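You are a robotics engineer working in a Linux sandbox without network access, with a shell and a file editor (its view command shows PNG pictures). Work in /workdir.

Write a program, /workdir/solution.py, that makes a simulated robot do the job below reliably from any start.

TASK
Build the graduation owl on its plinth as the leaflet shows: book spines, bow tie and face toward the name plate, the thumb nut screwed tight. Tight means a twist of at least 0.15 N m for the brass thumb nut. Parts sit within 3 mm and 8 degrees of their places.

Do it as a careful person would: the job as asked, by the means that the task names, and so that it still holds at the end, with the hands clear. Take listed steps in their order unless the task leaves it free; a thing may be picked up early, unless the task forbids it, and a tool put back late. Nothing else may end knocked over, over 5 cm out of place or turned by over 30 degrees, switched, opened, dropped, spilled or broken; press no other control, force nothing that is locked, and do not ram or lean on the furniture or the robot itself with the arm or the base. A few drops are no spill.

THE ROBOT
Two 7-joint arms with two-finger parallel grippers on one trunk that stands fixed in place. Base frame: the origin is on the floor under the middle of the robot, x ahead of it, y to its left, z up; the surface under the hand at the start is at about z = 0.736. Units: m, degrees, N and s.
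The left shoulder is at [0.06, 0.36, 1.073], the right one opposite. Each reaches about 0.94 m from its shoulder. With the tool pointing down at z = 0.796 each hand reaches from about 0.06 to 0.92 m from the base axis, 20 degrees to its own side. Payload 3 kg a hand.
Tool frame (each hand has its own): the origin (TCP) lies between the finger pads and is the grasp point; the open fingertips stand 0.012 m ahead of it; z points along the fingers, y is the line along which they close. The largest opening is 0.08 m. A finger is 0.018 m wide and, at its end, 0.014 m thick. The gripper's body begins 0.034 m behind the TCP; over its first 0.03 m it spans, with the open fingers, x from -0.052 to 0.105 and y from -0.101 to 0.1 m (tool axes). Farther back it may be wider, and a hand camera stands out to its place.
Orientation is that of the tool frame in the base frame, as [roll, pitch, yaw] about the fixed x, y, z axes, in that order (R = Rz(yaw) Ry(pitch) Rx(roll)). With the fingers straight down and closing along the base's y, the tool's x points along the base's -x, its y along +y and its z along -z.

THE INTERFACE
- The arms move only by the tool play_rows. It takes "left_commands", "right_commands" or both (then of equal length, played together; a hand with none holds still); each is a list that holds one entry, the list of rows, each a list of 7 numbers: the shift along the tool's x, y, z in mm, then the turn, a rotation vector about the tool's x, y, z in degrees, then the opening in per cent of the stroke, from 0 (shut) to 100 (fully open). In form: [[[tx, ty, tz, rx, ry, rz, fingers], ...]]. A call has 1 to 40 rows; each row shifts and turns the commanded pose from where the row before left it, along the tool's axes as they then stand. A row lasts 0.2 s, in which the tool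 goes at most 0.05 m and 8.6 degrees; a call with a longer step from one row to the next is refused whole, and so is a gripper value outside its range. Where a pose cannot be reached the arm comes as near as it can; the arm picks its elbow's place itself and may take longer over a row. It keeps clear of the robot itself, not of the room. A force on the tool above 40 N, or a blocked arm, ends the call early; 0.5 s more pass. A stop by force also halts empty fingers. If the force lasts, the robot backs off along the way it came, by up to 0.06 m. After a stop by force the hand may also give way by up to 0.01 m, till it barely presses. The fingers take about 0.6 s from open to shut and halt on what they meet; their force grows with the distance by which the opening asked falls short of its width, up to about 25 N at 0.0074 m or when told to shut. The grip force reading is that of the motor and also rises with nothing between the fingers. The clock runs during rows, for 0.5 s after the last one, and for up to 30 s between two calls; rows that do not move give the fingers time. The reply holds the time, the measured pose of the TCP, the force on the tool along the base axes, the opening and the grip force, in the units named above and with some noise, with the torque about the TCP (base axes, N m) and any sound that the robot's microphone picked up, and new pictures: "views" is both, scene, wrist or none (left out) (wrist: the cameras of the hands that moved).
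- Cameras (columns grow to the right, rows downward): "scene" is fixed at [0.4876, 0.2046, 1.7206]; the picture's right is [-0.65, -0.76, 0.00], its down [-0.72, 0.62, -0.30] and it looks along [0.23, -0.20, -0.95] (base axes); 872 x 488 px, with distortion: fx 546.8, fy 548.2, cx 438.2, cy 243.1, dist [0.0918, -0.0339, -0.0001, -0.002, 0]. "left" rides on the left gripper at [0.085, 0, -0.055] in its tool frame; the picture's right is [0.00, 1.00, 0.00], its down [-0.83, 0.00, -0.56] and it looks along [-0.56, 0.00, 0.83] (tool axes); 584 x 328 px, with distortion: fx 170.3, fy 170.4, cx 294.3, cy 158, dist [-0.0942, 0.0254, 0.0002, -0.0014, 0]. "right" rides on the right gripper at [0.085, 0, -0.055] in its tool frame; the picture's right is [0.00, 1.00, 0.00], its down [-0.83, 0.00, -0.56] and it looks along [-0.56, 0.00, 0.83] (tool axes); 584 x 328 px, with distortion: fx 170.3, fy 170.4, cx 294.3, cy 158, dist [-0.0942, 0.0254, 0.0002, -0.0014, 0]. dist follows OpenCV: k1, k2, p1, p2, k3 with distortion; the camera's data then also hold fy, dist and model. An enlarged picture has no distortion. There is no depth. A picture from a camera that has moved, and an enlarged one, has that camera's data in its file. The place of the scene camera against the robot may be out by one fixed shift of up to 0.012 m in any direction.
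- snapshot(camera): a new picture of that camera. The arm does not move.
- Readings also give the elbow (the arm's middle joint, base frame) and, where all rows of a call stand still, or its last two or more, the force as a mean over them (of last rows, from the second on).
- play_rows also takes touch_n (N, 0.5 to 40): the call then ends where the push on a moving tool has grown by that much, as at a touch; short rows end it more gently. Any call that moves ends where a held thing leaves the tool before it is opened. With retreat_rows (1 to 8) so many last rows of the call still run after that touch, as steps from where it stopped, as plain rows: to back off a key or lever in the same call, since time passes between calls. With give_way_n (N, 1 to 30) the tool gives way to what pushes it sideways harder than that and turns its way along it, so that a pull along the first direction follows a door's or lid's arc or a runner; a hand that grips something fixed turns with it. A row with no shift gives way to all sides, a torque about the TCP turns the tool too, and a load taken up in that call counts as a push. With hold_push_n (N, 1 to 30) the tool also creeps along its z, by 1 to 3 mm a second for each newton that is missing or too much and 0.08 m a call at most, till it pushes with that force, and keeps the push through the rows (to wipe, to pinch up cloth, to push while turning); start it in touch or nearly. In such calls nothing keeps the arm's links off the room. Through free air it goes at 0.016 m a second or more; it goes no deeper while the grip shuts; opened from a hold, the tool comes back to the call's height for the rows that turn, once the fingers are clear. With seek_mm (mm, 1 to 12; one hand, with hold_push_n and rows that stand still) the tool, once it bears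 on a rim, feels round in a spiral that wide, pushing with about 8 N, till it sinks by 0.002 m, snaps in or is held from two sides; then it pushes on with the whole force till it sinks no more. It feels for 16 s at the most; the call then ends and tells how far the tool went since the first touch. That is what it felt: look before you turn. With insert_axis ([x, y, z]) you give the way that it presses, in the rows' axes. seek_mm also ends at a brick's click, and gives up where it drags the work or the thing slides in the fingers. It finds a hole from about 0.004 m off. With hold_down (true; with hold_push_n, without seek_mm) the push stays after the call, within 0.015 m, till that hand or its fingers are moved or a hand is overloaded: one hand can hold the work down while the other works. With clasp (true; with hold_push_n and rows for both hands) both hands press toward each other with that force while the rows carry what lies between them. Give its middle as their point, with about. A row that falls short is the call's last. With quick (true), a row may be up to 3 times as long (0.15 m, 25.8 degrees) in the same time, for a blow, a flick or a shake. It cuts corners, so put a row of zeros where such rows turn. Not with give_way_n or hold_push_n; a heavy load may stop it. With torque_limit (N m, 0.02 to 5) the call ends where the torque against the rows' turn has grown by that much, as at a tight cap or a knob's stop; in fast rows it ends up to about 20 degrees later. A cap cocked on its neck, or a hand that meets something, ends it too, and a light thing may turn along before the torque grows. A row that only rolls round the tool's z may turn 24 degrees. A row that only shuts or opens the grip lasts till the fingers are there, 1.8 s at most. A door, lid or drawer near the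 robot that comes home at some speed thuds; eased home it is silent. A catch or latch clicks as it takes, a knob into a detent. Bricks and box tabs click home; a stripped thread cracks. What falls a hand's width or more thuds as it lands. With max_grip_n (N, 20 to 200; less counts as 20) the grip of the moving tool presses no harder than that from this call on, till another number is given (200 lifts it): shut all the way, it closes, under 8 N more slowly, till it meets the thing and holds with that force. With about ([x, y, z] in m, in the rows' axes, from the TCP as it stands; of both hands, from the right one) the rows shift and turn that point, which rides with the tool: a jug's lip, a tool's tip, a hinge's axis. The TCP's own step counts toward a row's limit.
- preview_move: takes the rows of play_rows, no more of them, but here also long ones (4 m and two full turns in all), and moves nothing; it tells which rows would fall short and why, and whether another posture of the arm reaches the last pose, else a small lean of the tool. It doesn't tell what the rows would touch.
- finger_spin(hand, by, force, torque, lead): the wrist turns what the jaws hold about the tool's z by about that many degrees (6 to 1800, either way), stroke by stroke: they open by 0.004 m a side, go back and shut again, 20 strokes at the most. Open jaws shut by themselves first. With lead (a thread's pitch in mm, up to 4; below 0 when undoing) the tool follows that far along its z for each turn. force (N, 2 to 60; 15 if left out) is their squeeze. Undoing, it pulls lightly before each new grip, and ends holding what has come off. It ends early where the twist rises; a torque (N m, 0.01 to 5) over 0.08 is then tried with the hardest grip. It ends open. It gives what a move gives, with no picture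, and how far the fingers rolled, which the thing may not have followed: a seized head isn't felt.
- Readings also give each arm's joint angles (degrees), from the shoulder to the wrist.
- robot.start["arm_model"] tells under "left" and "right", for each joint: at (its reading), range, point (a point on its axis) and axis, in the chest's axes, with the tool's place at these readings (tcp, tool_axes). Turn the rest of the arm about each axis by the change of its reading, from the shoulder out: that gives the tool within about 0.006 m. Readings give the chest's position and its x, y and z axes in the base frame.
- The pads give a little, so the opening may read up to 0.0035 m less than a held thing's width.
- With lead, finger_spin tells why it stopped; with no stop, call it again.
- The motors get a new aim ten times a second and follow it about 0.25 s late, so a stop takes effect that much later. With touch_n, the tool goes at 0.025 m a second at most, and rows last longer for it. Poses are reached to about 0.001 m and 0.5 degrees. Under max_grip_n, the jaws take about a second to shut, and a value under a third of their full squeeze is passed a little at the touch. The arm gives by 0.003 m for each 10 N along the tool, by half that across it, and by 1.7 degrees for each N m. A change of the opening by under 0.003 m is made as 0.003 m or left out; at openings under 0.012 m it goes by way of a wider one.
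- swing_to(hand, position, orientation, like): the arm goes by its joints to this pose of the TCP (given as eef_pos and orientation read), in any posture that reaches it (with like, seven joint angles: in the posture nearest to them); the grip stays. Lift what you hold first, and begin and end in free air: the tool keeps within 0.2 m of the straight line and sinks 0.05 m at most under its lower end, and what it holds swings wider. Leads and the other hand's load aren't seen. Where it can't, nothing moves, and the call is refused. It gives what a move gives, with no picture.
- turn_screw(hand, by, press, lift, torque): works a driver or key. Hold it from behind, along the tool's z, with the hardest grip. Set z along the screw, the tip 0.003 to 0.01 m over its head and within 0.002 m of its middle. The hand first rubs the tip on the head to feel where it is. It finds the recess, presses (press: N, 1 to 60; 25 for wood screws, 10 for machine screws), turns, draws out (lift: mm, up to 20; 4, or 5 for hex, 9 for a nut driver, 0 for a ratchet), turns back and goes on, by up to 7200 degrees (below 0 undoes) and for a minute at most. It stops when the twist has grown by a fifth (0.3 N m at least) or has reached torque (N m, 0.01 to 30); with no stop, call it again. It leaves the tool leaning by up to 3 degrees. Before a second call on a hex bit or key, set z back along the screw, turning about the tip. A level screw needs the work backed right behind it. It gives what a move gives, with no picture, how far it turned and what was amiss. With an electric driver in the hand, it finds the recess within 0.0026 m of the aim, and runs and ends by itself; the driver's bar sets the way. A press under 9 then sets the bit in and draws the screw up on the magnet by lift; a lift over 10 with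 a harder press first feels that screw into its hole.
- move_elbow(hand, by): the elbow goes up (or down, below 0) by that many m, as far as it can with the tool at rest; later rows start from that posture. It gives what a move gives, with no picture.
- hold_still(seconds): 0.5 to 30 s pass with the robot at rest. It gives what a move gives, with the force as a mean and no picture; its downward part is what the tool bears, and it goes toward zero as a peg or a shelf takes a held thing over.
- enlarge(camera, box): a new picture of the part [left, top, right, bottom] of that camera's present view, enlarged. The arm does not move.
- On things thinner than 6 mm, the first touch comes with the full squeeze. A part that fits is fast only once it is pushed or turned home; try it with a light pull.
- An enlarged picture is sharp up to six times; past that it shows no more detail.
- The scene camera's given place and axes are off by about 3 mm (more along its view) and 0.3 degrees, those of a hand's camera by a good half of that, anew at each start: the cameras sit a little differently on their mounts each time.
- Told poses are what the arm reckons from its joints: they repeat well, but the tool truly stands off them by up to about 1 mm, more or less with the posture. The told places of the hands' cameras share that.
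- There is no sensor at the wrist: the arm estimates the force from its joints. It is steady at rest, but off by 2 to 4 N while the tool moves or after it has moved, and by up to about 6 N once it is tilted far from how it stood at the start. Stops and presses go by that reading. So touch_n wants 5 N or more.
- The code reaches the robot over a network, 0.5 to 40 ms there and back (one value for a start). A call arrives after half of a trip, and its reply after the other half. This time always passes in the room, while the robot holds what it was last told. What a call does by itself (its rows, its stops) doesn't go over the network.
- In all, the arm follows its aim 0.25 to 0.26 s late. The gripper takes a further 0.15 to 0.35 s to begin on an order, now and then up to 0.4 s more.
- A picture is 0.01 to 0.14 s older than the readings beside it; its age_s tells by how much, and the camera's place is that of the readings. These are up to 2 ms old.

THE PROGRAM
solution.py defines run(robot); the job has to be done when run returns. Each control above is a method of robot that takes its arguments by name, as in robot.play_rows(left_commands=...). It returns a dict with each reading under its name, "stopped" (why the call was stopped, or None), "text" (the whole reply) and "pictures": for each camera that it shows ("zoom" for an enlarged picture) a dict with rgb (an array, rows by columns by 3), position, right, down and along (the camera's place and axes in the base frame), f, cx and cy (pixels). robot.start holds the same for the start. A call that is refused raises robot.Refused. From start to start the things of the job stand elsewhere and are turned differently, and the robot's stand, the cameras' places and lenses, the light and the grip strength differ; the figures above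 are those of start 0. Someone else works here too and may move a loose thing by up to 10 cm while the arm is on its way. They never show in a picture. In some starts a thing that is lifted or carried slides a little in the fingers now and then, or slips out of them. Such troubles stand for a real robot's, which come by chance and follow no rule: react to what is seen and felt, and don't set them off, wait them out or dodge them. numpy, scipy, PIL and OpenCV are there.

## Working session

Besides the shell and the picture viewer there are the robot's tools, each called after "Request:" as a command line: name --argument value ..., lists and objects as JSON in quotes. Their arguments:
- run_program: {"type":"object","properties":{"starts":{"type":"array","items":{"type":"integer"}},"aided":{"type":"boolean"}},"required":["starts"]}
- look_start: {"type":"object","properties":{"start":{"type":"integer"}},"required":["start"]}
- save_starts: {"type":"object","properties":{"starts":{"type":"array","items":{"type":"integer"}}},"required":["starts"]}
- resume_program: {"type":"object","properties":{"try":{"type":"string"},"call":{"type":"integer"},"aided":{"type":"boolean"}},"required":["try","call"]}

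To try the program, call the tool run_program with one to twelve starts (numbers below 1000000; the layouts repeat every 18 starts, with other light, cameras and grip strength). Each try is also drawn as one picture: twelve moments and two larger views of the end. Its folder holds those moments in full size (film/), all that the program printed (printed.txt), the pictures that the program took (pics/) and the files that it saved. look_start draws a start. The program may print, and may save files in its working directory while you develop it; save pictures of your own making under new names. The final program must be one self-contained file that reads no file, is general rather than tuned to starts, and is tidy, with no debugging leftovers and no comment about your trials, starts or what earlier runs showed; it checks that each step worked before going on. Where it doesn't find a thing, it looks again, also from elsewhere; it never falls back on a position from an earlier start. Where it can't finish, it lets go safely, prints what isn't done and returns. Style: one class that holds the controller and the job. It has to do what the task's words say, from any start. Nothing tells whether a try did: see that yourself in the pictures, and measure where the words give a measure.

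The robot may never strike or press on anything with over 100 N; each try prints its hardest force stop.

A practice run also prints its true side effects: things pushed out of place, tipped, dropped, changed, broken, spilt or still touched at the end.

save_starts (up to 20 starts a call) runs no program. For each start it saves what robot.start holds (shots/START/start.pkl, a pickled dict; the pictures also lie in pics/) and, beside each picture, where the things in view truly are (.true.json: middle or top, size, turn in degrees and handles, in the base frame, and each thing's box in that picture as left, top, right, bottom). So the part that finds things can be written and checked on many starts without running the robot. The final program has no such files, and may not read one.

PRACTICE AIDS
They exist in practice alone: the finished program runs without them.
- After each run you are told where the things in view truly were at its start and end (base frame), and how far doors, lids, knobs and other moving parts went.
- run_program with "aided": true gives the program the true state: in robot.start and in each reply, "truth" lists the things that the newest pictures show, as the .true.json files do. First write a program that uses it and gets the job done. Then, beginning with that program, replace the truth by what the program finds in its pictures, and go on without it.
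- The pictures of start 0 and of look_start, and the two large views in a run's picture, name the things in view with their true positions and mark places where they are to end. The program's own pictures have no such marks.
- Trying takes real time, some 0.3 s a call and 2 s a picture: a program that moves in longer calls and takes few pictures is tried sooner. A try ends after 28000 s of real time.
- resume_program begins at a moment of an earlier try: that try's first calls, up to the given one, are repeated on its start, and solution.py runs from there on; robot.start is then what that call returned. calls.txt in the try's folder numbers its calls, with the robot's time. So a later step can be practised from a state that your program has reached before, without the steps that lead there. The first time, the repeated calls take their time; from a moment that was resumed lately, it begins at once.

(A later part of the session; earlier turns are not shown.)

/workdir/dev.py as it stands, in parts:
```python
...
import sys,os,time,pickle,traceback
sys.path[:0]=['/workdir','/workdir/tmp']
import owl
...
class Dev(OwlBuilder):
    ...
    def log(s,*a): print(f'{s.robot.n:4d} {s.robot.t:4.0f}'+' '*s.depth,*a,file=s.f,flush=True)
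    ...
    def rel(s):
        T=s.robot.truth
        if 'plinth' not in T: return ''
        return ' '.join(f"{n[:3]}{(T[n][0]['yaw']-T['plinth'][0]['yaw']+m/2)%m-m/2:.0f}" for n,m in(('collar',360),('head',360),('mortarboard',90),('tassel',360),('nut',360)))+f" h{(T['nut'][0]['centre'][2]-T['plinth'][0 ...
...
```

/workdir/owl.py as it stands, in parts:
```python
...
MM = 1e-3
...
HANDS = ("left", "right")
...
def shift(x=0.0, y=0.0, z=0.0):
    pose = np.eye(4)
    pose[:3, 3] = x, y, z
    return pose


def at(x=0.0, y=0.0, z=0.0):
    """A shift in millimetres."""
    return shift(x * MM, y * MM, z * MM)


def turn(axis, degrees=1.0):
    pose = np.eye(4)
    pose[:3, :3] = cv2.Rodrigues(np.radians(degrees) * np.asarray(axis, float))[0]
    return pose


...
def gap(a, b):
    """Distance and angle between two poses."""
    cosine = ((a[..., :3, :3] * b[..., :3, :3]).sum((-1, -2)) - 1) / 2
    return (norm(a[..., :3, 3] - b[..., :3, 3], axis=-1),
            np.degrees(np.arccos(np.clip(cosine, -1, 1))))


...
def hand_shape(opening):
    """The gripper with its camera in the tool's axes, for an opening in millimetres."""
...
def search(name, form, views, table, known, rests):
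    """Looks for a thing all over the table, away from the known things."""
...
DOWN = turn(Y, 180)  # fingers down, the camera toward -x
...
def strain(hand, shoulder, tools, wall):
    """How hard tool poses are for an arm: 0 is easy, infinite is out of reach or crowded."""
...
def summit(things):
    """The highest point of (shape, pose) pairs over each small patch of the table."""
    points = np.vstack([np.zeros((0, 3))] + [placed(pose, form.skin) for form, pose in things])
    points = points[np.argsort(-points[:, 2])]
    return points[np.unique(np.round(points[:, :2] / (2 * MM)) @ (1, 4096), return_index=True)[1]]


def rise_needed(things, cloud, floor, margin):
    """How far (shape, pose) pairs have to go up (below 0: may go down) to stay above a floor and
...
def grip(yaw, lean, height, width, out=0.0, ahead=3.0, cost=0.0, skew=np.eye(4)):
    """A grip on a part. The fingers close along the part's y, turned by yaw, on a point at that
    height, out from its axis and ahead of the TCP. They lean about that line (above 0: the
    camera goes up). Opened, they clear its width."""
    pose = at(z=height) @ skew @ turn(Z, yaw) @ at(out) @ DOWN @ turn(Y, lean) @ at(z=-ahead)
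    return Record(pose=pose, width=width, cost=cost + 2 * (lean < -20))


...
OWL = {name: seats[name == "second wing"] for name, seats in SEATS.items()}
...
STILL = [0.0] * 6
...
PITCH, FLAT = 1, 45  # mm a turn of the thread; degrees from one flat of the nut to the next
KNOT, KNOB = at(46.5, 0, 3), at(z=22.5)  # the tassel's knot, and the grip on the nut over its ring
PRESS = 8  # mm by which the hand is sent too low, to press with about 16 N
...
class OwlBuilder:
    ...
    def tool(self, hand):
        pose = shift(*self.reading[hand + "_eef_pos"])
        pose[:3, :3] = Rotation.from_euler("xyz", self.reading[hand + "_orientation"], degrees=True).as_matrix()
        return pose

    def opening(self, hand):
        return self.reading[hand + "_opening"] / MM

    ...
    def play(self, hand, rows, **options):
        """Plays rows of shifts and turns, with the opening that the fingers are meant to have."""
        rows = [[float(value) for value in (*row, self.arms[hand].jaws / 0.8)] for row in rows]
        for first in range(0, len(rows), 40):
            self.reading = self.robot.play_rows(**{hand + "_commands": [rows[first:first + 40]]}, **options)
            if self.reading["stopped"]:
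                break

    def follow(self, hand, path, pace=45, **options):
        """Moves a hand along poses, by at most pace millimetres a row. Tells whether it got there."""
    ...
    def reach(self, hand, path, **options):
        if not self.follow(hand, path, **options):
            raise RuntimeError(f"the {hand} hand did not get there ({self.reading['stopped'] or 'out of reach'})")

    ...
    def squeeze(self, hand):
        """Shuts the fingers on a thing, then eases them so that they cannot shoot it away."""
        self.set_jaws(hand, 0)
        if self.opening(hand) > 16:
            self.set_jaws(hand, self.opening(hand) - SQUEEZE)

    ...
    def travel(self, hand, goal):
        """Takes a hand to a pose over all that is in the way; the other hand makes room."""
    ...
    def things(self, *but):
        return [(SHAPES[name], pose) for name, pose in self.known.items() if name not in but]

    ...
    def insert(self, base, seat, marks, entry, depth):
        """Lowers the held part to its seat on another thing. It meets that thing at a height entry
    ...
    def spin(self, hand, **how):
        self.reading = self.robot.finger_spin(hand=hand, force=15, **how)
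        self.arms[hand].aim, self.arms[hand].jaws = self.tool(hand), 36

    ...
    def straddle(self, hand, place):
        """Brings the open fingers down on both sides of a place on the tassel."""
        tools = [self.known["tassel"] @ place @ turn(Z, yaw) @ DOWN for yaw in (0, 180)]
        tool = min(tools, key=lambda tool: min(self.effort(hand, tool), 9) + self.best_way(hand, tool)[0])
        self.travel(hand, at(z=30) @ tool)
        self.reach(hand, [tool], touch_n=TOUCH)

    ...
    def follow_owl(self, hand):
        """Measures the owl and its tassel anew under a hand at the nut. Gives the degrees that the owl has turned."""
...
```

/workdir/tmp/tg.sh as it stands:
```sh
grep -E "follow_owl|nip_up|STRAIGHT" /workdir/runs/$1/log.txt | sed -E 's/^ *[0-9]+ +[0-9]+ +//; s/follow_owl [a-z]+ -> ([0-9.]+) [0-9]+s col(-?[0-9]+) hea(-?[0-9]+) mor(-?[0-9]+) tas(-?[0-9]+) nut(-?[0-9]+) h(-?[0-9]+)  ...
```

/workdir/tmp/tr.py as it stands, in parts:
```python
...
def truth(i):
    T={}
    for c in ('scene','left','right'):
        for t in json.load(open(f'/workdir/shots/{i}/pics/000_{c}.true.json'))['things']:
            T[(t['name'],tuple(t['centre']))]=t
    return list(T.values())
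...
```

```bash
cd /workdir; cat > solution.py <<'EOF'
import sys; sys.path.insert(0,'/workdir')
import dev
from owl import *
def job(d):
    h='left'
    for k in HANDS: d.arms[k].aim=d.tool(k)
    arm=d.arms[h]; arm.jaws=36; d.held=None
    d.known['nut']=d.known['plinth']@OWL['nut']
    d.follow_owl(h); d.follow_owl(h)
    def rep(tag):
        r=d.reading; d.robot.snapshot(camera=h)
        d.log(tag,f"tz{r[h+'_wrist_torque'][2]:.2f} F{np.array(r[h+'_ft_force'])} op{d.opening(h):.1f} z{d.tool(h)[2,3]*1e3:.1f} g{r[h+'_gripper_force']}",d.rel(),'P',d.robot.truth['plinth'][0]['yaw'])
    def stroke(height,lean,first,press,back=0):
        middle=d.known['tassel']@at(z=height)
        strokes=[[middle@turn(Z,yaw+side*FLAT/2)@DOWN@turn(Y,l) for side in (1,-1)] for yaw in (0,180) for l in (lean,)]
        start=min(strokes,key=lambda e:gap(e[0],d.tool(h))[1])[0]
        sink,screw=np.kron(np.eye(2),-start[2,:3])
        d.reach(h,[at(z=15)@start]); d.reach(h,[at(z=6)@start],touch_n=9); d.follow(h,[start],pace=4); rep('at')
        if first:
            arm.jaws=0; d.play(h,[STILL]*3); rep('shut')
        d.play(h,[press/2*sink]*2); rep('pressed')
        if not first:
            arm.jaws=0; d.play(h,[STILL]*3); rep('shut')
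        for _ in range(5):
            d.play(h,[FLAT/10*screw]*2); rep(' turn')
        if first:
            d.play(h,[-press/2*sink]*2); rep('eased')
        arm.jaws=36; d.play(h,[STILL]*4); rep('open')
        for _ in range(back):
            d.play(h,[-2*screw]); rep(' back')
        d.play(h,[-2*PRESS*sink]); arm.aim=d.tool(h); rep('up')
        d.follow_owl(h)
    stroke(22.5,0,1,5)
    stroke(20,20,1,5)
    stroke(14,20,0,8,6)
    stroke(14,20,0,8,0)
    stroke(22.5,0,1,5)
    stroke(22.5,0,1,5)
    stroke(22.5,0,1,7)
    stroke(20,20,1,7)
    stroke(14,20,0,8,6)
def run(robot): dev.run(robot,job,'/workdir/runs/044_start1013/state625.pkl')
EOF
echo "dict(p=0)" > tmp/cfg.txt
```

```text
(no output)
```

Request:
resume_program --try "044_start1013" --call 680 --aided true

```text
start 1013: the program ran to its end; ended at 1430 s after 256 calls; force stops 0; side effects: none; picture: runs/045_start1013/film.png
truly, at the start (base frame, m): owl plinth middle [0.829, 0.19, 0.844], turned 121.0 degrees; red wooden book middle [0.621, 0.284, 0.753], turned 83.0 degrees; green wooden book middle [0.886, 0.49, 0.753], turned 16.0 degrees; blue wooden book middle [0.743, 0.407, 0.753], turned 140.0 degrees; owl body middle [0.618, 0.509, 0.771], turned -3.0 degrees; owl wing middle [0.561, -0.127, 0.769], turned 67.0 degrees; owl wing middle [0.618, 0.339, 0.769], turned 51.0 degrees; bow tie collar middle [0.744, -0.093, 0.751], turned 45.0 degrees; owl head middle [0.859, 0.024, 0.765], turned -175.0 degrees; mortarboard middle [0.595, 0.173, 0.753], turned -135.0 degrees; gold tassel middle [0.667, 0.054, 0.781], turned -69.0 degrees; brass thumb nut middle [0.682, -0.076, 0.753], turned 174.0 degrees; wing stand middle [0.634, 0.042, 0.774], turned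 -69.0 degrees; crayon box middle [0.6, -0.199, 0.758], turned -91.0 degrees; raisin box middle [0.603, -0.294, 0.758], turned -88.0 degrees; folded yellow t-shirt middle [0.873, -0.282, 0.78], turned -87.0 degrees
truly, at the end (base frame, m): owl plinth middle [0.67, 0.277, 0.844], turned 105.0 degrees; red wooden book middle [0.67, 0.277, 0.767], turned 105.0 degrees; green wooden book middle [0.67, 0.277, 0.783], turned 105.0 degrees; blue wooden book middle [0.67, 0.277, 0.799], turned 106.0 degrees; owl body middle [0.67, 0.277, 0.833], turned 106.0 degrees; owl wing middle [0.677, 0.253, 0.839], turned -74.0 degrees; owl wing middle [0.663, 0.301, 0.839], turned 106.0 degrees; bow tie collar middle [0.677, 0.279, 0.865], turned 103.0 degrees; owl head middle [0.673, 0.278, 0.891], turned 99.0 degrees; mortarboard middle [0.67, 0.277, 0.919], turned 9.0 degrees; gold tassel middle [0.674, 0.298, 0.917], turned 79.0 degrees; brass thumb nut middle [0.67, 0.277, 0.941], turned 124.0 degrees; wing stand middle [0.633, 0.041, 0.774], turned -69.0 degrees; sticker box middle [0.607, -0.389, 0.758], turned -85.0 degrees; raisin box middle [0.603, -0.294, 0.758], turned -88.0 degrees; owl leaflet middle [1.011, 0.223, 0.878], turned -88.0 degrees
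```

```bash
cd /workdir; sed -E 's/^ *[0-9]+ +[0-9]+ //; s/err\[[^]]*\]//; s/ +/ /g' runs/045_start1013/log.txt | cut -c1-130
```

```text
follow_owl left -> 17.55 3s col-1 hea-1 mor-1 tas-20 nut168 h97 T-20 (654.9,289.1,982.2 y126.0 t179.9)
follow_owl left -> 0.00 4s col-1 hea-1 mor-1 tas-20 nut168 h97 T-20 (654.9,289.1,982.2 y126.0 t179.9)
at tz0.15 F[-0.3 -1.2 1.9] op35.1 z949.4 g0.0 col-1 hea-1 mor-1 tas-20 nut168 h97 T-20 P 147.0
shut tz0.18 F[-0.7 -1.8 2. ] op23.4 z949.4 g25.2 col-1 hea-1 mor-1 tas-20 nut168 h97 T-20 P 147.0
pressed tz0.20 F[-3.6 -0.8 11.3] op23.4 z949.4 g24.5 col-1 hea-1 mor-1 tas-20 nut168 h97 T-20 P 147.0
 turn tz0.19 F[-2.9 -1.5 10.9] op23.4 z949.3 g25.0 col-1 hea-1 mor-1 tas-21 nut159 h97 T-20 P 147.0
 turn tz0.25 F[-3.7 0.2 10.7] op23.4 z949.2 g24.7 col-1 hea-1 mor-1 tas-21 nut149 h97 T-20 P 147.0
 turn tz0.36 F[-3.9 -1.1 11.7] op23.4 z949.2 g24.7 col0 hea0 mor0 tas-20 nut142 h97 T-20 P 146.0
 turn tz0.37 F[ 1.3 -1.9 8.6] op23.8 z948.7 g25.5 col0 hea0 mor0 tas-20 nut136 h97 T-20 P 146.0
 turn tz0.28 F[ 1.3 -2.1 7.6] op24.2 z947.9 g24.7 col0 hea0 mor0 tas-20 nut136 h97 T-20 P 146.0
eased tz0.10 F[ 0.6 -2.2 -1.1] op24.2 z947.9 g24.9 col0 hea-1 mor-1 tas-20 nut136 h97 T-20 P 146.0
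open tz0.04 F[ 1.1 -2.2 0. ] op36.3 z950.1 g0.0 col0 hea-1 mor-1 tas-20 nut136 h97 T-20 P 146.0
up tz0.09 F[-0.1 -1. 0.6] op36.3 z964.7 g0.1 col0 hea-1 mor-1 tas-20 nut136 h97 T-20 P 146.0
follow_owl left -> 0.57 3s col0 hea-1 mor-1 tas-20 nut136 h97 T-21 (670.0,268.3,964.7 y104.1 t179.7)
at tz-0.10 F[-0.3 -2.9 1.6] op36.3 z947.4 g0.0 col0 hea-1 mor-1 tas-20 nut136 h97 T-21 P 146.0
shut tz-0.11 F[-0.9 -3.6 1.7] op24.2 z947.4 g25.7 col0 hea-1 mor-1 tas-20 nut136 h97 T-21 P 146.0
pressed tz-0.10 F[-4.4 -2.8 11.6] op24.2 z947.4 g25.0 col0 hea-1 mor-1 tas-20 nut136 h97 T-21 P 146.0
 turn tz-0.05 F[-2.5 -2.4 9.2] op24.2 z946.4 g25.2 col0 hea-1 mor-1 tas-20 nut136 h97 T-21 P 146.0
 turn tz-0.06 F[ 0.1 -4.2 7.9] op23.4 z945.9 g24.9 col-1 hea-1 mor-1 tas-20 nut136 h97 T-21 P 146.0
 turn tz0.07 F[ 1. -4.7 7.5] op23.0 z946.3 g24.8 col0 hea0 mor0 tas-20 nut135 h97 T-21 P 144.0
 turn tz0.15 F[2.3 0.1 7.3] op22.6 z946.1 g24.9 col0 hea-1 mor-1 tas-20 nut133 h97 T-21 P 138.0
 turn tz0.43 F[-0.1 -0.1 7.3] op23.0 z945.8 g24.9 col-1 hea-1 mor-1 tas-20 nut128 h97 T-21 P 135.0
eased tz0.07 F[ 1.5 -0.8 1.1] op23.0 z946.1 g24.9 col0 hea0 mor0 tas-20 nut128 h97 T-21 P 134.0
open tz0.00 F[ 0.7 -0.3 1.8] op35.9 z947.2 g0.1 col0 hea0 mor0 tas-20 nut128 h97 T-21 P 134.0
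up tz0.03 F[ 0.6 -1. -0.2] op35.9 z962.9 g0.0 col0 hea0 mor0 tas-20 nut128 h97 T-21 P 134.0
follow_owl left -> 12.08 3s col0 hea0 mor0 tas-20 nut128 h97 T-21 (669.8,269.5,962.9 y102.7 t160.1)
at tz-0.10 F[-0.5 -1.7 3.4] op35.9 z941.7 g0.1 col0 hea0 mor0 tas-20 nut128 h97 T-21 P 134.0
pressed tz-0.10 F[-7.1 0.3 20.5] op35.9 z941.6 g0.1 col0 hea0 mor0 tas-20 nut128 h97 T-21 P 134.0
shut tz-0.07 F[-5. -1.5 19.4] op24.2 z941.8 g25.1 col0 hea0 mor0 tas-20 nut128 h97 T-21 P 134.0
 turn tz0.39 F[-4. -1.1 19.1] op24.2 z941.8 g25.1 col-6 hea-7 mor-7 tas-26 nut120 h97 T-21 P 134.0
 turn tz0.15 F[-3.2 -0.6 18.8] op24.2 z941.8 g24.7 col-6 hea-7 mor-7 tas-27 nut112 h97 T-21 P 133.0
 turn tz0.25 F[-2.3 -1.2 17.4] op24.2 z941.8 g25.1 col-6 hea-7 mor-8 tas-27 nut102 h97 T-21 P 133.0
 turn tz0.42 F[-1.6 -1.4 18.7] op24.2 z941.8 g25.1 col-7 hea-8 mor-8 tas-27 nut93 h97 T-21 P 133.0
 turn tz0.53 F[-2.7 -0.4 18.7] op24.2 z941.7 g24.8 col-7 hea-8 mor-8 tas-27 nut84 h97 T-21 P 133.0
open tz0.12 F[ 1.4 -0.7 1.1] op36.3 z941.8 g0.1 col-6 hea-7 mor-7 tas-27 nut84 h97 T-21 P 133.0
 back tz0.13 F[-1.3 -0.5 16.8] op36.3 z941.7 g0.4 col-6 hea-7 mor-7 tas-26 nut84 h97 T-21 P 133.0
 back tz-0.09 F[-0.9 0.6 19.4] op36.3 z941.7 g0.4 col-4 hea-5 mor-5 tas-25 nut85 h97 T-21 P 133.0
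 back tz-0.13 F[-2.5 1.7 18.4] op36.3 z941.7 g0.3 col-4 hea-4 mor-4 tas-24 nut86 h97 T-21 P 133.0
 back tz-0.16 F[-1.6 2.1 18.5] op36.7 z941.7 g1.7 col-3 hea-4 mor-4 tas-23 nut86 h97 T-21 P 133.0
 back tz-0.16 F[-1.7 3.2 18.7] op36.3 z941.7 g1.0 col-3 hea-3 mor-3 tas-23 nut86 h97 T-21 P 133.0
 back tz-0.24 F[-1. 2.2 17.9] op36.3 z941.7 g1.0 col-1 hea-1 mor-1 tas-21 nut86 h97 T-21 P 133.0
up tz-0.12 F[ 0.4 -1.2 0.9] op36.3 z948.9 g0.0 col-1 hea-1 mor-1 tas-21 nut86 h97 T-21 P 133.0
follow_owl left -> 1.00 3s col-1 hea-1 mor-1 tas-21 nut86 h97 T-22 (668.2,272.9,948.9 y102.8 t159.8)
at tz0.06 F[ 1.4 -1.2 2.8] op36.3 z941.9 g0.1 col-1 hea-1 mor-1 tas-21 nut86 h97 T-22 P 133.0
pressed tz0.03 F[-4.4 0.7 19.9] op35.9 z941.8 g0.0 col-1 hea-1 mor-1 tas-21 nut86 h97 T-22 P 133.0
shut tz-0.07 F[-2.1 -0.3 19.2] op24.2 z941.8 g25.3 col-2 hea-2 mor-2 tas-21 nut86 h97 T-22 P 133.0
 turn tz0.28 F[-2.6 -1. 18.4] op24.2 z941.8 g25.0 col-3 hea-7 mor-7 tas-26 nut78 h96 T-22 P 133.0
 turn tz0.01 F[-3.9 -1. 18.5] op24.2 z941.8 g25.0 col-4 hea-8 mor-8 tas-28 nut68 h96 T-22 P 133.0
 turn tz0.16 F[-4. -0.1 18.9] op24.2 z941.8 g25.2 col-4 hea-8 mor-8 tas-27 nut59 h96 T-22 P 133.0
 turn tz0.16 F[-1.7 -0.9 18.5] op24.2 z941.8 g25.5 col-4 hea-8 mor-8 tas-28 nut50 h96 T-22 P 133.0
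 turn tz0.22 F[-0.4 -1.5 17.7] op24.2 z941.7 g24.8 col-3 hea-7 mor-7 tas-27 nut42 h96 T-22 P 132.0
open tz-0.03 F[ 0.7 -1.4 1.1] op36.3 z941.8 g0.1 col-2 hea-7 mor-7 tas-26 nut42 h96 T-22 P 132.0
up tz-0.04 F[ 1.2 -1.1 0.4] op36.3 z948.4 g0.1 col-2 hea-7 mor-7 tas-26 nut42 h97 T-22 P 132.0
follow_owl left -> 1.58 3s col-2 hea-7 mor-7 tas-26 nut42 h97 T-27 (668.9,274.3,948.4 y89.0 t160.1)
at tz0.09 F[ 0.1 -1.9 1.9] op36.3 z949.9 g0.1 col-2 hea-7 mor-7 tas-26 nut42 h97 T-27 P 132.0
shut tz0.10 F[ 0.1 -2.2 2.2] op24.2 z949.9 g24.4 col-2 hea-7 mor-7 tas-26 nut42 h97 T-27 P 132.0
pressed tz0.10 F[-3.2 -1.4 11.4] op24.2 z949.9 g25.6 col-2 hea-7 mor-7 tas-26 nut42 h97 T-27 P 132.0
 turn tz0.08 F[ 0.2 -3.3 9.3] op23.8 z948.9 g25.2 col-2 hea-7 mor-7 tas-26 nut42 h97 T-27 P 132.0
 turn tz0.00 F[-0.7 0. 9.1] op23.0 z948.1 g25.4 col-2 hea-7 mor-7 tas-26 nut42 h97 T-27 P 132.0
 turn tz0.27 F[ 1.3 -1.6 6. ] op22.6 z947.7 g25.1 col-3 hea-7 mor-7 tas-26 nut42 h97 T-27 P 128.0
 turn tz0.28 F[-1.1 0. 6.9] op23.4 z947.4 g25.7 col-3 hea-8 mor-8 tas-27 nut41 h97 T-27 P 124.0
 turn tz0.25 F[ 0.7 -0.5 5.5] op24.2 z947.0 g25.5 col-3 hea-7 mor-7 tas-27 nut41 h97 T-27 P 123.0
eased tz-0.03 F[ 1.8 -0.8 0.4] op24.2 z950.0 g25.0 col-3 hea-7 mor-7 tas-26 nut42 h97 T-27 P 122.0
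open tz0.07 F[ 0.9 -0.8 2. ] op36.3 z949.9 g0.1 col-3 hea-7 mor-7 tas-26 nut42 h97 T-27 P 122.0
up tz0.01 F[ 0.1 -1.8 -0.3] op36.3 z965.3 g0.0 col-3 hea-7 mor-7 tas-26 nut42 h97 T-27 P 122.0
follow_owl left -> 15.39 3s col-3 hea-7 mor-7 tas-26 nut42 h97 T-21 (670.0,274.7,965.3 y82.3 t179.9)
at tz0.12 F[ 0.2 -0.8 2.3] op36.3 z949.5 g0.1 col-3 hea-7 mor-7 tas-26 nut42 h97 T-21 P 122.0
shut tz0.11 F[-0.4 -1.1 2.4] op24.2 z949.5 g25.2 col-3 hea-7 mor-7 tas-26 nut42 h97 T-21 P 122.0
pressed tz0.12 F[-3.4 -0.3 12. ] op24.2 z949.5 g25.1 col-3 hea-7 mor-7 tas-26 nut42 h97 T-21 P 122.0
 turn tz0.11 F[-1.8 0.1 9.6] op24.2 z948.7 g24.8 col-3 hea-7 mor-7 tas-26 nut42 h97 T-21 P 122.0
 turn tz0.01 F[-2.6 -1.6 7.1] op23.0 z947.9 g24.8 col-3 hea-7 mor-7 tas-26 nut42 h97 T-21 P 122.0
 turn tz0.28 F[-1.8 -1.9 7.1] op23.0 z947.6 g25.4 col-3 hea-7 mor-7 tas-26 nut42 h97 T-21 P 119.0
 turn tz0.29 F[ 1.5 -2.3 5.6] op23.8 z947.2 g24.9 col-3 hea-7 mor-7 tas-26 nut42 h97 T-21 P 117.0
 turn tz0.25 F[ 2.4 -2. 4.2] op24.2 z946.9 g25.2 col-3 hea-7 mor-7 tas-27 nut42 h97 T-21 P 113.0
eased tz0.04 F[ 0.3 -1.7 -0.1] op24.2 z950.1 g24.5 col-3 hea-7 mor-7 tas-27 nut41 h97 T-21 P 113.0
open tz0.05 F[-0.4 -2.3 0.8] op36.3 z949.9 g0.1 col-3 hea-7 mor-7 tas-27 nut41 h97 T-21 P 113.0
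up tz0.11 F[-0.5 -1.9 0. ] op36.3 z966.0 g0.1 col-3 hea-7 mor-7 tas-27 nut41 h97 T-21 P 113.0
follow_owl left -> 3.76 3s col-3 hea-7 mor-7 tas-27 nut41 h97 T-27 (669.8,274.1,966.0 y72.8 t179.9)
at tz0.13 F[ 0.7 -1.3 1. ] op36.3 z949.2 g0.0 col-3 hea-7 mor-7 tas-27 nut41 h97 T-27 P 113.0
shut tz0.13 F[ 1.6 -1.1 1.2] op24.2 z949.2 g25.0 col-3 hea-7 mor-7 tas-27 nut41 h97 T-27 P 113.0
pressed tz0.14 F[-1.1 -0.8 14. ] op24.2 z949.1 g24.9 col-3 hea-7 mor-7 tas-27 nut41 h97 T-27 P 113.0
 turn tz0.13 F[-0.6 -1.8 10.6] op24.2 z947.6 g24.6 col-3 hea-7 mor-7 tas-27 nut41 h97 T-27 P 113.0
 turn tz0.03 F[ 0.2 -1.4 8.7] op23.0 z946.4 g25.3 col-3 hea-7 mor-7 tas-27 nut41 h97 T-27 P 113.0
 turn tz0.40 F[ 1.3 -1.8 8.4] op23.0 z945.9 g25.3 col-3 hea-7 mor-7 tas-27 nut42 h97 T-27 P 111.0
 turn tz0.37 F[-1.1 -1.1 5.9] op23.8 z945.7 g25.2 col-3 hea-7 mor-7 tas-26 nut42 h97 T-27 P 109.0
 turn tz0.24 F[-1.3 -2.4 6.3] op24.6 z945.7 g25.2 col-2 hea-7 mor-7 tas-26 nut42 h97 T-27 P 108.0
eased tz-0.04 F[-0.2 -1. 0.6] op24.2 z949.7 g24.8 col-3 hea-7 mor-7 tas-27 nut42 h97 T-27 P 108.0
open tz-0.02 F[-0.1 -2.1 1.7] op36.3 z949.6 g0.0 col-3 hea-7 mor-7 tas-27 nut42 h97 T-27 P 108.0
up tz-0.04 F[ 0.2 -2.4 -0.2] op36.3 z966.1 g0.2 col-3 hea-7 mor-7 tas-27 nut42 h97 T-27 P 108.0
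follow_owl left -> 4.61 3s col-3 hea-7 mor-7 tas-27 nut42 h97 T-27 (669.4,275.5,966.1 y63.2 t179.8)
at tz0.09 F[ 0.6 -1.6 2.3] op36.3 z947.5 g0.1 col-3 hea-7 mor-7 tas-27 nut42 h97 T-27 P 108.0
shut tz0.09 F[-0.3 -1.8 2.5] op24.2 z947.4 g24.6 col-3 hea-7 mor-7 tas-27 nut42 h97 T-27 P 108.0
pressed tz0.10 F[-4.5 0.1 16. ] op24.6 z947.4 g25.1 col-3 hea-7 mor-7 tas-26 nut42 h97 T-27 P 108.0
 turn tz0.04 F[-1.8 -2.8 12.4] op24.2 z946.1 g25.9 col-3 hea-7 mor-7 tas-26 nut42 h97 T-27 P 108.0
 turn tz-0.07 F[-0.4 -2.3 11.5] op23.0 z945.2 g25.0 col-3 hea-7 mor-7 tas-26 nut42 h97 T-27 P 108.0
 turn tz0.44 F[ 2.8 -1.7 8.8] op23.0 z944.5 g25.1 col-3 hea-7 mor-7 tas-27 nut41 h97 T-27 P 107.0
 turn tz0.20 F[ 1.5 -1.8 8.8] op24.2 z943.8 g25.7 col-3 hea-7 mor-7 tas-27 nut41 h97 T-27 P 107.0
 turn tz-0.01 F[ 2.1 -3.1 7.6] op24.6 z943.1 g24.5 col-3 hea-7 mor-7 tas-27 nut41 h97 T-27 P 106.0
eased tz-0.18 F[ 0.2 -1.8 2.4] op24.6 z948.0 g25.4 col-3 hea-7 mor-8 tas-27 nut41 h96 T-27 P 106.0
open tz-0.02 F[ 0.1 -2.1 3.1] op36.3 z947.1 g0.0 col-3 hea-7 mor-7 tas-27 nut41 h97 T-27 P 106.0
up tz-0.05 F[ 0.5 -1.8 1.1] op36.3 z963.2 g0.0 col-3 hea-7 mor-7 tas-27 nut41 h97 T-27 P 106.0
follow_owl left -> 4.45 3s col-3 hea-7 mor-7 tas-27 nut41 h97 T-26 (669.3,277.8,963.2 y59.0 t160.0)
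at tz-0.06 F[-0.4 -1.9 3.7] op36.3 z941.9 g0.1 col-3 hea-7 mor-7 tas-27 nut41 h96 T-26 P 106.0
pressed tz-0.04 F[-5.9 0.6 21.6] op36.7 z941.8 g0.5 col-3 hea-7 mor-7 tas-27 nut41 h96 T-26 P 106.0
shut tz-0.08 F[-2.5 -0.3 19.8] op24.6 z941.8 g25.2 col-2 hea-6 mor-6 tas-26 nut42 h96 T-26 P 105.0
 turn tz0.14 F[-0.7 -1.9 19.1] op24.6 z941.8 g24.7 col-2 hea-6 mor-7 tas-26 nut38 h96 T-26 P 105.0
 turn tz0.18 F[ 1.9 -2.2 17.6] op24.2 z941.7 g25.4 col-2 hea-7 mor-7 tas-26 nut33 h96 T-26 P 105.0
 turn tz0.12 F[-3.7 -4. 18.1] op23.4 z941.6 g24.6 col-3 hea-7 mor-7 tas-26 nut32 h96 T-26 P 105.0
 turn tz0.26 F[-3.3 -4.4 17.8] op23.0 z941.9 g25.1 col-3 hea-7 mor-7 tas-27 nut27 h96 T-26 P 105.0
 turn tz0.22 F[-2.9 -4.6 18.6] op23.0 z941.9 g24.9 col-3 hea-7 mor-7 tas-27 nut18 h96 T-26 P 105.0
open tz-0.07 F[ 0.3 -0.7 1.1] op35.9 z941.9 g0.1 col-3 hea-7 mor-7 tas-27 nut18 h96 T-26 P 105.0
 back tz-0.03 F[-3.9 -2.4 16.6] op36.3 z941.7 g0.4 col-3 hea-7 mor-7 tas-27 nut18 h96 T-26 P 105.0
 back tz-0.07 F[-2.3 -0.4 16.3] op36.3 z941.4 g1.0 col-3 hea-7 mor-7 tas-27 nut18 h96 T-26 P 105.0
 back tz-0.10 F[-2.4 -0.6 17.1] op36.3 z941.6 g1.3 col-3 hea-7 mor-7 tas-26 nut19 h96 T-26 P 105.0
 back tz-0.10 F[-1.2 1. 17.2] op36.3 z941.7 g1.2 col-3 hea-7 mor-7 tas-26 nut19 h96 T-26 P 105.0
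 back tz-0.14 F[ 0.1 2.6 17. ] op35.9 z941.5 g0.1 col-2 hea-6 mor-6 tas-26 nut19 h96 T-26 P 105.0
 back tz-0.27 F[ 2.2 2.6 16.4] op36.3 z941.5 g1.2 col-2 hea-6 mor-6 tas-26 nut19 h96 T-26 P 105.0
up tz-0.07 F[ 0.2 -0.3 -0.1] op35.9 z948.7 g0.1 col-2 hea-6 mor-6 tas-26 nut19 h97 T-26 P 105.0
follow_owl left -> 0.84 3s col-2 hea-6 mor-6 tas-26 nut19 h97 T-26 (669.3,278.1,948.7 y66.8 t160.2)
END real 444 built 10
```

```bash
cd /workdir; cat > tmp/nipx.py <<'EOF'
import sys; sys.path.insert(0,'/workdir')
import dev
from owl import *
class X:
  def __init__(s,d,h='left'):
    s.d=d;s.h=h
    for k in HANDS: d.arms[k].aim=d.tool(k)
    s.arm=d.arms[h]; s.arm.jaws=36; d.held=None
    d.known['nut']=d.known['plinth']@OWL['nut']
    d.quiet=1; d.follow_owl(h); d.follow_owl(h)
  def st(s):
    d=s.d; d.robot.snapshot(camera=s.h); T=d.robot.truth; p=T['plinth'][0]['yaw']
    return ' '.join(f"{n[0]}{(T[n][0]['yaw']-p+m/2)%m-m/2:.0f}" for n,m in(('collar',360),('head',360),('mortarboard',90),('tassel',360),('nut',360)))+f' P{p:.0f}'
  def rd(s):
    r=s.d.reading;h=s.h
    return f"{r[h+'_wrist_torque'][2]*100:.0f}/{r[h+'_ft_force'][2]:.0f}/{s.d.opening(h):.1f}"
  def go(s,height,lean,half,out=0):
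    d=s.d;h=s.h
    middle=d.known['tassel']@at(z=height)
    start=min([middle@turn(Z,yaw+half)@DOWN@turn(Y,lean) for yaw in (0,180)],key=lambda e:gap(e,d.tool(h))[1])
    d.reach(h,[at(z=15)@start]); d.reach(h,[at(z=6)@start],touch_n=9); d.follow(h,[start],pace=4)
    return np.kron(np.eye(2),-start[2,:3])
  def stroke(s,height=14,lean=20,first=0,press=8,n=5,ang=FLAT,tag=''):
    d=s.d;h=s.h;arm=s.arm;arm.jaws=36
    sink,screw=s.go(height,lean,ang/2);L=[s.rd()];z=d.tool(h)[2,3]
    if first: arm.jaws=0; d.play(h,[STILL]*3)
    d.play(h,[press/2*sink]*2)
    if not first: arm.jaws=0; d.play(h,[STILL]*3)
    L+=[s.rd(),'|']
    for _ in range(n):
        d.play(h,[ang/n/2*screw]*2 if n>1 else [ang/6*screw]*6); L.append(s.rd())
    dz=(d.tool(h)[2,3]-z)*1e3
    if first: d.play(h,[-press/2*sink]*2)
    arm.jaws=36; d.play(h,[STILL]*4); L+=['|',s.rd()]
    d.play(h,[-2*PRESS*sink]); arm.aim=d.tool(h); d.follow_owl(h)
    d.log(f'S h{height} l{lean} f{first} p{press}',*L,f'dz{dz:.1f}',s.st())
  def rub(s,ang,press=8,jaws=36,height=14,lean=20,n=3):
    d=s.d;h=s.h;arm=s.arm;arm.jaws=jaws
    sink,screw=s.go(height,lean,-ang/2);L=[s.rd()]
    d.play(h,[press/2*sink]*2)
    for _ in range(n):
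        d.play(h,[-ang/n/2*screw]*2); L+=[s.rd(),s.st(),'|']
    d.play(h,[-2*press*sink]); arm.aim=d.tool(h); d.follow_owl(h)
    d.log(f'R {ang} p{press} j{jaws} l{lean}',*L,s.st())
EOF
cat > solution.py <<'EOF'
import sys; sys.path[:0]=['/workdir','/workdir/tmp']
import dev
from nipx import X
def job(d):
    x=X(d)
    x.stroke(16.5,20,1,5)
    x.stroke(16.5,20,1,2)
    x.stroke(15,20,1,8)
    x.stroke(14,20,0,4)
    x.stroke(14,20,0,8,n=1)
    x.rub(18,8,44,12,0)
    for k in range(4): x.stroke(14,20,0,8,n=3)
    x.rub(18,8,44,12,0)
    x.rub(24,12,44,12,0)
    x.rub(24,12,50,14,20)
def run(robot): dev.run(robot,job,'/workdir/runs/044_start1013/state625.pkl')
EOF
```

```text
(no output)
```

Request:
resume_program --try "044_start1013" --call 680 --aided true

```text
start 1013: the program ran to its end; ended at 1451 s after 186 calls; force stops 0; side effects: none; picture: runs/046_start1013/film.png
truly, at the start (base frame, m): owl plinth middle [0.829, 0.19, 0.844], turned 121.0 degrees; red wooden book middle [0.621, 0.284, 0.753], turned 83.0 degrees; green wooden book middle [0.886, 0.49, 0.753], turned 16.0 degrees; blue wooden book middle [0.743, 0.407, 0.753], turned 140.0 degrees; owl body middle [0.618, 0.509, 0.771], turned -3.0 degrees; owl wing middle [0.561, -0.127, 0.769], turned 67.0 degrees; owl wing middle [0.618, 0.339, 0.769], turned 51.0 degrees; bow tie collar middle [0.744, -0.093, 0.751], turned 45.0 degrees; owl head middle [0.859, 0.024, 0.765], turned -175.0 degrees; mortarboard middle [0.595, 0.173, 0.753], turned -135.0 degrees; gold tassel middle [0.667, 0.054, 0.781], turned -69.0 degrees; brass thumb nut middle [0.682, -0.076, 0.753], turned 174.0 degrees; wing stand middle [0.634, 0.042, 0.774], turned -69.0 degrees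; crayon box middle [0.6, -0.199, 0.758], turned -91.0 degrees; raisin box middle [0.603, -0.294, 0.758], turned -88.0 degrees; folded yellow t-shirt middle [0.873, -0.282, 0.78], turned -87.0 degrees
truly, at the end (base frame, m): owl plinth middle [0.677, 0.276, 0.844], turned 99.0 degrees; red wooden book middle [0.676, 0.276, 0.767], turned 99.0 degrees; green wooden book middle [0.676, 0.275, 0.783], turned 99.0 degrees; blue wooden book middle [0.677, 0.275, 0.799], turned 100.0 degrees; owl body middle [0.677, 0.275, 0.833], turned 100.0 degrees; owl wing middle [0.681, 0.251, 0.839], turned -80.0 degrees; owl wing middle [0.673, 0.3, 0.839], turned 100.0 degrees; bow tie collar middle [0.684, 0.276, 0.865], turned 97.0 degrees; owl head middle [0.68, 0.276, 0.891], turned 95.0 degrees; mortarboard middle [0.677, 0.275, 0.919], turned 5.0 degrees; gold tassel middle [0.682, 0.296, 0.917], turned 75.0 degrees; brass thumb nut middle [0.677, 0.276, 0.941], turned 46.0 degrees; wing stand middle [0.633, 0.041, 0.774], turned -69.0 degrees; sticker box middle [0.607, -0.389, 0.758], turned -85.0 degrees; raisin box middle [0.603, -0.294, 0.758], turned -88.0 degrees; owl leaflet middle [1.011, 0.223, 0.878], turned -88.0 degrees
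```

```bash
cd /workdir; sed -E 's/^ *[0-9]+ +[0-9]+ //; s/ +/ /g' runs/046_start1013/log.txt | cut -c1-260; cat runs/046_start1013/printed.txt | tail
```

```text
S h16.5 l20 f1 p5 -2/1/35.1 1/12/23.8 | -6/11/23.8 5/12/23.8 16/11/23.8 23/8/24.2 16/6/24.6 | 0/1/36.3 dz-1.4 c0 h0 m-1 t-20 n133 P146
S h16.5 l20 f1 p2 -5/1/36.3 -2/5/24.6 | 10/4/24.6 -4/3/23.8 9/3/23.0 10/2/23.0 21/3/23.0 | 4/2/35.9 dz-0.8 c0 h-1 m-1 t-20 n131 P130
S h15 l20 f1 p8 4/2/35.9 5/17/24.2 | -6/16/24.2 14/17/24.2 24/18/24.2 19/17/24.2 25/15/24.2 | 3/2/36.3 dz-0.7 c-4 h-4 m-5 t-24 n88 P128
S h14 l20 f0 p4 -6/2/36.3 -6/11/24.6 | -4/13/24.6 -2/12/24.6 3/12/24.6 7/10/24.6 8/11/24.6 | -5/1/36.7 dz-0.2 c-4 h-5 m-5 t-25 n42 P128
S h14 l20 f0 p8 4/4/36.7 -1/20/24.6 | 27/18/24.6 | 7/1/36.3 dz-0.1 c-5 h-7 m-7 t-27 n4 P126
R 18 p8 j44 l0 12/3/44.5 -16/17/44.9 c-4 h-7 m-7 t-26 n4 P126 | -27/16/44.5 c-4 h-6 m-6 t-26 n4 P126 | -21/16/44.9 c-4 h-6 m-6 t-26 n5 P126 | c-4 h-6 m-6 t-26 n5 P126
S h14 l20 f0 p8 0/2/36.3 0/17/24.2 | 18/16/23.4 12/15/23.0 27/16/23.0 | -5/2/35.9 dz-0.2 c-4 h-6 m-6 t-26 n-22 P124
S h14 l20 f0 p8 -5/4/35.9 -15/18/23.4 | 16/17/23.0 15/17/23.0 40/15/24.2 | 2/1/36.3 dz-0.2 c-4 h-6 m-6 t-26 n-55 P123
S h14 l20 f0 p8 2/3/36.3 3/17/24.2 | 29/14/24.6 8/16/23.0 71/17/23.0 | 6/2/36.3 dz-0.1 c-4 h-5 m-5 t-25 n-54 P110
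S h14 l20 f0 p8 -7/3/36.3 -1/18/24.2 | 23/16/24.6 22/17/23.0 74/16/23.0 | 6/1/35.9 dz-0.2 c-3 h-5 m-5 t-25 n-54 P97
R 18 p8 j44 l0 7/3/44.1 -28/17/44.5 c-4 h-6 m-6 t-26 n-55 P98 | -36/16/44.5 c-4 h-6 m-6 t-26 n-55 P98 | -34/16/44.5 c-4 h-6 m-6 t-25 n-55 P98 | c-4 h-6 m-6 t-25 n-55 P98
R 24 p12 j44 l0 3/2/44.1 -39/23/44.5 c-3 h-5 m-5 t-25 n-54 P98 | -35/23/44.5 c-3 h-5 m-5 t-25 n-54 P98 | -42/23/44.5 c-2 h-4 m-4 t-24 n-53 P98 | c-2 h-4 m-4 t-24 n-53 P98
R 24 p12 j50 l20 1/3/49.9 -32/25/50.3 c-2 h-3 m-3 t-23 n-53 P98 | -30/24/49.9 c-3 h-4 m-4 t-24 n-54 P99 | -36/25/50.3 c-2 h-4 m-4 t-24 n-54 P99 | c-2 h-4 m-4 t-24 n-53 P99
END real 470 built 10
```

```bash
cd /workdir; cat > solution.py <<'EOF'
import sys; sys.path[:0]=['/workdir','/workdir/tmp']
import dev
from nipx import X
def job(d):
    x=X(d)
    for k in range(9): x.stroke(14,20,0,5,n=5)
    x.rub(12,12,44,14,20)
    x.stroke(22.5,0,1,5)
def run(robot): dev.run(robot,job,'/workdir/runs/044_start1013/state625.pkl')
EOF
```

```text
(no output)
```

Request:
resume_program --try "044_start1013" --call 680 --aided true

```text
start 1013: the program ran to its end; ended at 1444 s after 169 calls; force stops 0; side effects: none; picture: runs/047_start1013/film.png
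truly, at the start (base frame, m): owl plinth middle [0.829, 0.19, 0.844], turned 121.0 degrees; red wooden book middle [0.621, 0.284, 0.753], turned 83.0 degrees; green wooden book middle [0.886, 0.49, 0.753], turned 16.0 degrees; blue wooden book middle [0.743, 0.407, 0.753], turned 140.0 degrees; owl body middle [0.618, 0.509, 0.771], turned -3.0 degrees; owl wing middle [0.561, -0.127, 0.769], turned 67.0 degrees; owl wing middle [0.618, 0.339, 0.769], turned 51.0 degrees; bow tie collar middle [0.744, -0.093, 0.751], turned 45.0 degrees; owl head middle [0.859, 0.024, 0.765], turned -175.0 degrees; mortarboard middle [0.595, 0.173, 0.753], turned -135.0 degrees; gold tassel middle [0.667, 0.054, 0.781], turned -69.0 degrees; brass thumb nut middle [0.682, -0.076, 0.753], turned 174.0 degrees; wing stand middle [0.634, 0.042, 0.774], turned -69.0 degrees; crayon box middle [0.6, -0.199, 0.758], turned -91.0 degrees; raisin box middle [0.603, -0.294, 0.758], turned -88.0 degrees; folded yellow t-shirt middle [0.873, -0.282, 0.78], turned -87.0 degrees
truly, at the end (base frame, m): owl plinth middle [0.673, 0.264, 0.844], turned 122.0 degrees; red wooden book middle [0.673, 0.264, 0.767], turned 122.0 degrees; green wooden book middle [0.673, 0.264, 0.783], turned 122.0 degrees; blue wooden book middle [0.673, 0.264, 0.799], turned 123.0 degrees; owl body middle [0.673, 0.264, 0.833], turned 123.0 degrees; owl wing middle [0.687, 0.244, 0.839], turned -57.0 degrees; owl wing middle [0.66, 0.285, 0.839], turned 123.0 degrees; bow tie collar middle [0.679, 0.268, 0.865], turned 121.0 degrees; owl head middle [0.676, 0.266, 0.891], turned 118.0 degrees; mortarboard middle [0.673, 0.264, 0.919], turned 26.0 degrees; gold tassel middle [0.671, 0.285, 0.917], turned 97.0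 degrees; brass thumb nut middle [0.673, 0.264, 0.941], turned 24.0 degrees; wing stand middle [0.633, 0.041, 0.774], turned -69.0 degrees; sticker box middle [0.607, -0.389, 0.758], turned -85.0 degrees; raisin box middle [0.603, -0.294, 0.758], turned -88.0 degrees; owl leaflet middle [1.011, 0.223, 0.878], turned -88.0 degrees
```

```bash
cd /workdir; sed -E 's/^ *[0-9]+ +[0-9]+ //; s/ +/ /g' runs/047_start1013/log.txt | cut -c1-260; cat runs/047_start1013/printed.txt | tail
```

```text
S h14 l20 f0 p5 -5/3/35.5 -2/12/23.8 | 3/14/23.4 4/13/23.4 10/14/23.4 18/13/23.0 24/12/23.0 | 3/1/35.9 dz-0.2 c-2 h-5 m-7 t-27 n117 P146
S h14 l20 f0 p5 5/5/35.9 1/14/23.8 | 6/13/23.8 -1/12/23.8 16/13/23.8 26/14/23.8 28/14/23.8 | 10/2/35.9 dz-0.1 c-2 h-5 m-7 t-27 n72 P146
S h14 l20 f0 p5 4/5/35.9 -5/14/23.8 | 7/13/23.8 2/12/23.8 3/12/23.8 11/12/23.8 12/13/23.8 | -7/1/35.9 dz0.0 c-2 h-5 m-7 t-27 n28 P145
S h14 l20 f0 p5 -2/3/35.9 -6/13/23.8 | -1/12/23.8 5/12/23.8 10/13/23.8 25/13/23.8 11/13/23.8 | -3/2/35.9 dz-0.3 c-2 h-5 m-7 t-27 n-17 P144
S h14 l20 f0 p5 3/2/35.9 -3/11/24.2 | 19/12/24.2 10/11/24.2 8/11/24.2 14/11/24.2 27/10/24.2 | 3/1/35.9 dz0.0 c-2 h-5 m-7 t-26 n-60 P143
S h14 l20 f0 p5 0/4/35.9 -10/11/24.2 | -4/11/24.2 12/10/24.2 14/9/24.2 0/11/24.2 21/10/24.2 | -2/1/36.3 dz0.0 c-2 h-5 m-7 t-27 n-99 P140
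S h14 l20 f0 p5 -7/3/36.3 -11/12/24.6 | 14/11/24.6 11/12/23.8 20/11/23.0 40/11/23.4 32/12/24.2 | -3/2/36.3 dz0.1 c-1 h-4 m-6 t-26 n-99 P136
S h14 l20 f0 p5 6/4/36.3 -2/12/24.6 | 13/12/24.6 11/13/24.2 -1/11/23.0 27/11/23.8 27/9/24.2 | -9/1/35.9 dz-0.1 c-1 h-4 m-6 t-26 n-99 P130
S h14 l20 f0 p5 -6/3/36.3 -3/12/24.6 | 2/10/24.6 -8/11/24.2 0/11/23.0 27/10/23.8 24/11/24.6 | -6/2/36.3 dz0.1 c-1 h-4 m-6 t-26 n-99 P128
R 12 p12 j44 l20 -1/3/44.5 -43/25/44.9 c-1 h-4 m-6 t-25 n-98 P128 | -49/26/44.9 c-1 h-4 m-6 t-26 n-99 P129 | -54/26/44.9 c-1 h-3 m-5 t-25 n-98 P130 | c-1 h-4 m-6 t-26 n-99 P131
S h22.5 l0 f1 p5 5/1/36.3 5/9/24.2 | 18/9/24.2 0/10/23.8 0/5/22.6 35/7/23.0 12/6/23.8 | -2/2/35.9 dz-2.9 c-1 h-4 m-6 t-25 n-98 P122
END real 507 built 10
```

```bash
cd /workdir; cat > tmp/ph.py <<'EOF'
import re,glob
for f in sorted(glob.glob('runs/*/log.txt')):
    L=open(f).read().split('\n'); seq=[]
    for l in L:
        m=re.search(r'follow_owl.*mor(-?\d+) tas(-?\d+) nut(-?\d+) h(\d+)',l)
        if m: seq.append(tuple(map(int,m.groups())))
        elif 'nip_up' in l: seq.append('N')
    if 'N' not in seq or seq[0]=='N': continue
    i=seq.index('N'); s=seq[i-1]; rest=[q for q in seq[i:] if q!='N']
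    if not rest: continue
    steps=[(a[2]-b[2]+90)%360-90 for a,b in zip([s]+rest,rest)]
    print(f[5:-8],'snug',s[2],'ph',(s[2]-s[1])%45,'end',rest[-1][2],'ph',(rest[-1][2]-rest[-1][1])%45,'tot',sum(steps),'mor',rest[-1][0],steps[:12])
EOF
python3 tmp/ph.py
```

```text
025_start0 snug -163 ph 34 end -25 ph 38 tot 222 mor -2 [44, 42, 39, 46, 42, 0, 0, -1, 10, 0]
026_start5 snug 80 ph 10 end -93 ph 18 tot 173 mor -1 [46, 42, 0, 44, 41]
027_start5 snug 80 ph 10 end 43 ph 18 tot 37 mor -1 [41, 3, -1, -3, -1, 0, -2, 0]
031_start1 snug -32 ph 34 end 113 ph 43 tot 215 mor 0 [43, 41, 39, 44, 44, 4]
031_start2 snug 92 ph 23 end -165 ph 38 tot 257 mor -1 [45, 44, 43, 44, 39, 26, 16, 0, -1, 1, 0]
031_start7 snug -17 ph 4 end 121 ph 6 tot 222 mor -1 [46, 46, 45, 45, 41, 0, -1]
034_start1001 snug -27 ph 37 end 126 ph 12 tot 207 mor -1 [44, 40, 44, 45, 33, 1, 0]
034_start1004 snug -167 ph 32 end -27 ph 42 tot 220 mor -4 [40, 42, 45, 44, 40, 9, 0, 0, 0, 0]
036_start1000 snug -180 ph 19 end -34 ph 31 tot 214 mor -1 [45, 45, 45, 42, 37, 1, 0, -1]
036_start1007 snug 133 ph 16 end -127 ph 29 tot 260 mor -3 [45, 44, 44, 45, 44, 37, 0, 0, 1, 0, 0, -1]
037_start1008 snug 11 ph 37 end 154 ph 43 tot 217 mor -1 [43, 44, 35, 44, 44, 8, -1, 0]
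037_start1009 snug 130 ph 38 end 159 ph 23 tot 1051 mor -3 [44, 44, 45, 45, 44, 45, 45, 44, 45, 44, 45, 45]
037_start1010 snug 52 ph 29 end -166 ph 39 tot 218 mor -3 [32, 40, 44, 45, 43, 14, 0, 0]
037_start1014 snug 152 ph 40 end -64 ph 4 tot 216 mor 0 [38, 45, 44, 43, 44, 2, 1, -1, 0, 0, 0, 0]
037_start1015 snug -167 ph 32 end -27 ph 37 tot 220 mor -1 [35, 43, 44, 41, 47, 10]
041_start1009 snug 123 ph 31 end -86 ph 3 tot 209 mor -2 [42, 35, 45, 44, 43, 1, -1]
042_start1009 snug -26 ph 4 end 116 ph 13 tot 218 mor -2 [48, 45, 46, 44, 35, 0]
044_start1011 snug 30 ph 4 end 127 ph 15 tot 263 mor -5 [47, 47, 45, 44, 45, 35, 0]
044_start1013 snug 168 ph 8 end -98 ph 19 tot 266 mor -7 [50, 45, 44, 41, 38, 29, 19]
044_start1016 snug 76 ph 6 end 174 ph 24 tot 262 mor -6 [46, 37, 44, 44, 43, 39, 9, 0]
044_start1017 snug -3 ph 16 end 96 ph 30 tot 261 mor -5 [45, 43, 44, 25, 43, 45, 16, 0]
```

```bash
cd /workdir; cat > solution.py <<'EOF'
import sys; sys.path[:0]=['/workdir','/workdir/tmp']
import dev
from owl import *
from nipx import X as XX
def job(d):
    x=XX(d); h='left'
    home=d.tool(h); d.reach(h,[at(z=90)@home])
    d.park=lambda h:None
    cloud=np.vstack([summit(d.things(*d.built,'plinth','nut')),d.clutter])
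    opts=[]
    for half in (0,180):
      for lean in (50,60,-50,-60):
        for base,out,w in ((0,31,52),(90,22,68)):
          g=grip(base+half,lean,8,w,out*np.sign(lean),0); t=d.known['blue book']@g.pose
          e=strain('right',d.arms['right'].shoulder,t,d.wall)
          opts.append((float(e)+(lean<0)*1+(base>0)*3,t,w)); d.log(half,lean,base,e,rise_needed([(hand_shape(70),t)],cloud,d.table.z,3*MM))
    e,t,w=min(opts,key=lambda o:o[0])
    if not np.isfinite(e): return
    d.arms['right'].jaws=80
    d.travel('right',at(z=30)@t@at(z=-90)); d.reach('right',[t@at(z=-50),t],touch_n=9)
    d.squeeze('right'); d.log('right',d.opening('right'),x.st())
    d.reach(h,[home]); d.follow_owl(h); d.straddle(h,KNOB)
    for tq in (.05,.08,.1,.15,.15,.2,.25,.3,.4):
        d.spin(h,by=60,torque=tq,lead=1); d.log('tq',tq,x.st())
        d.follow_owl(h); d.reach(h,[shift(*(d.known['tassel']@KNOB-d.tool(h))[:3,3])@d.tool(h)])
def run(robot): dev.run(robot,job,'/workdir/runs/044_start1013/state625.pkl')
EOF
```

```text
(no output)
```

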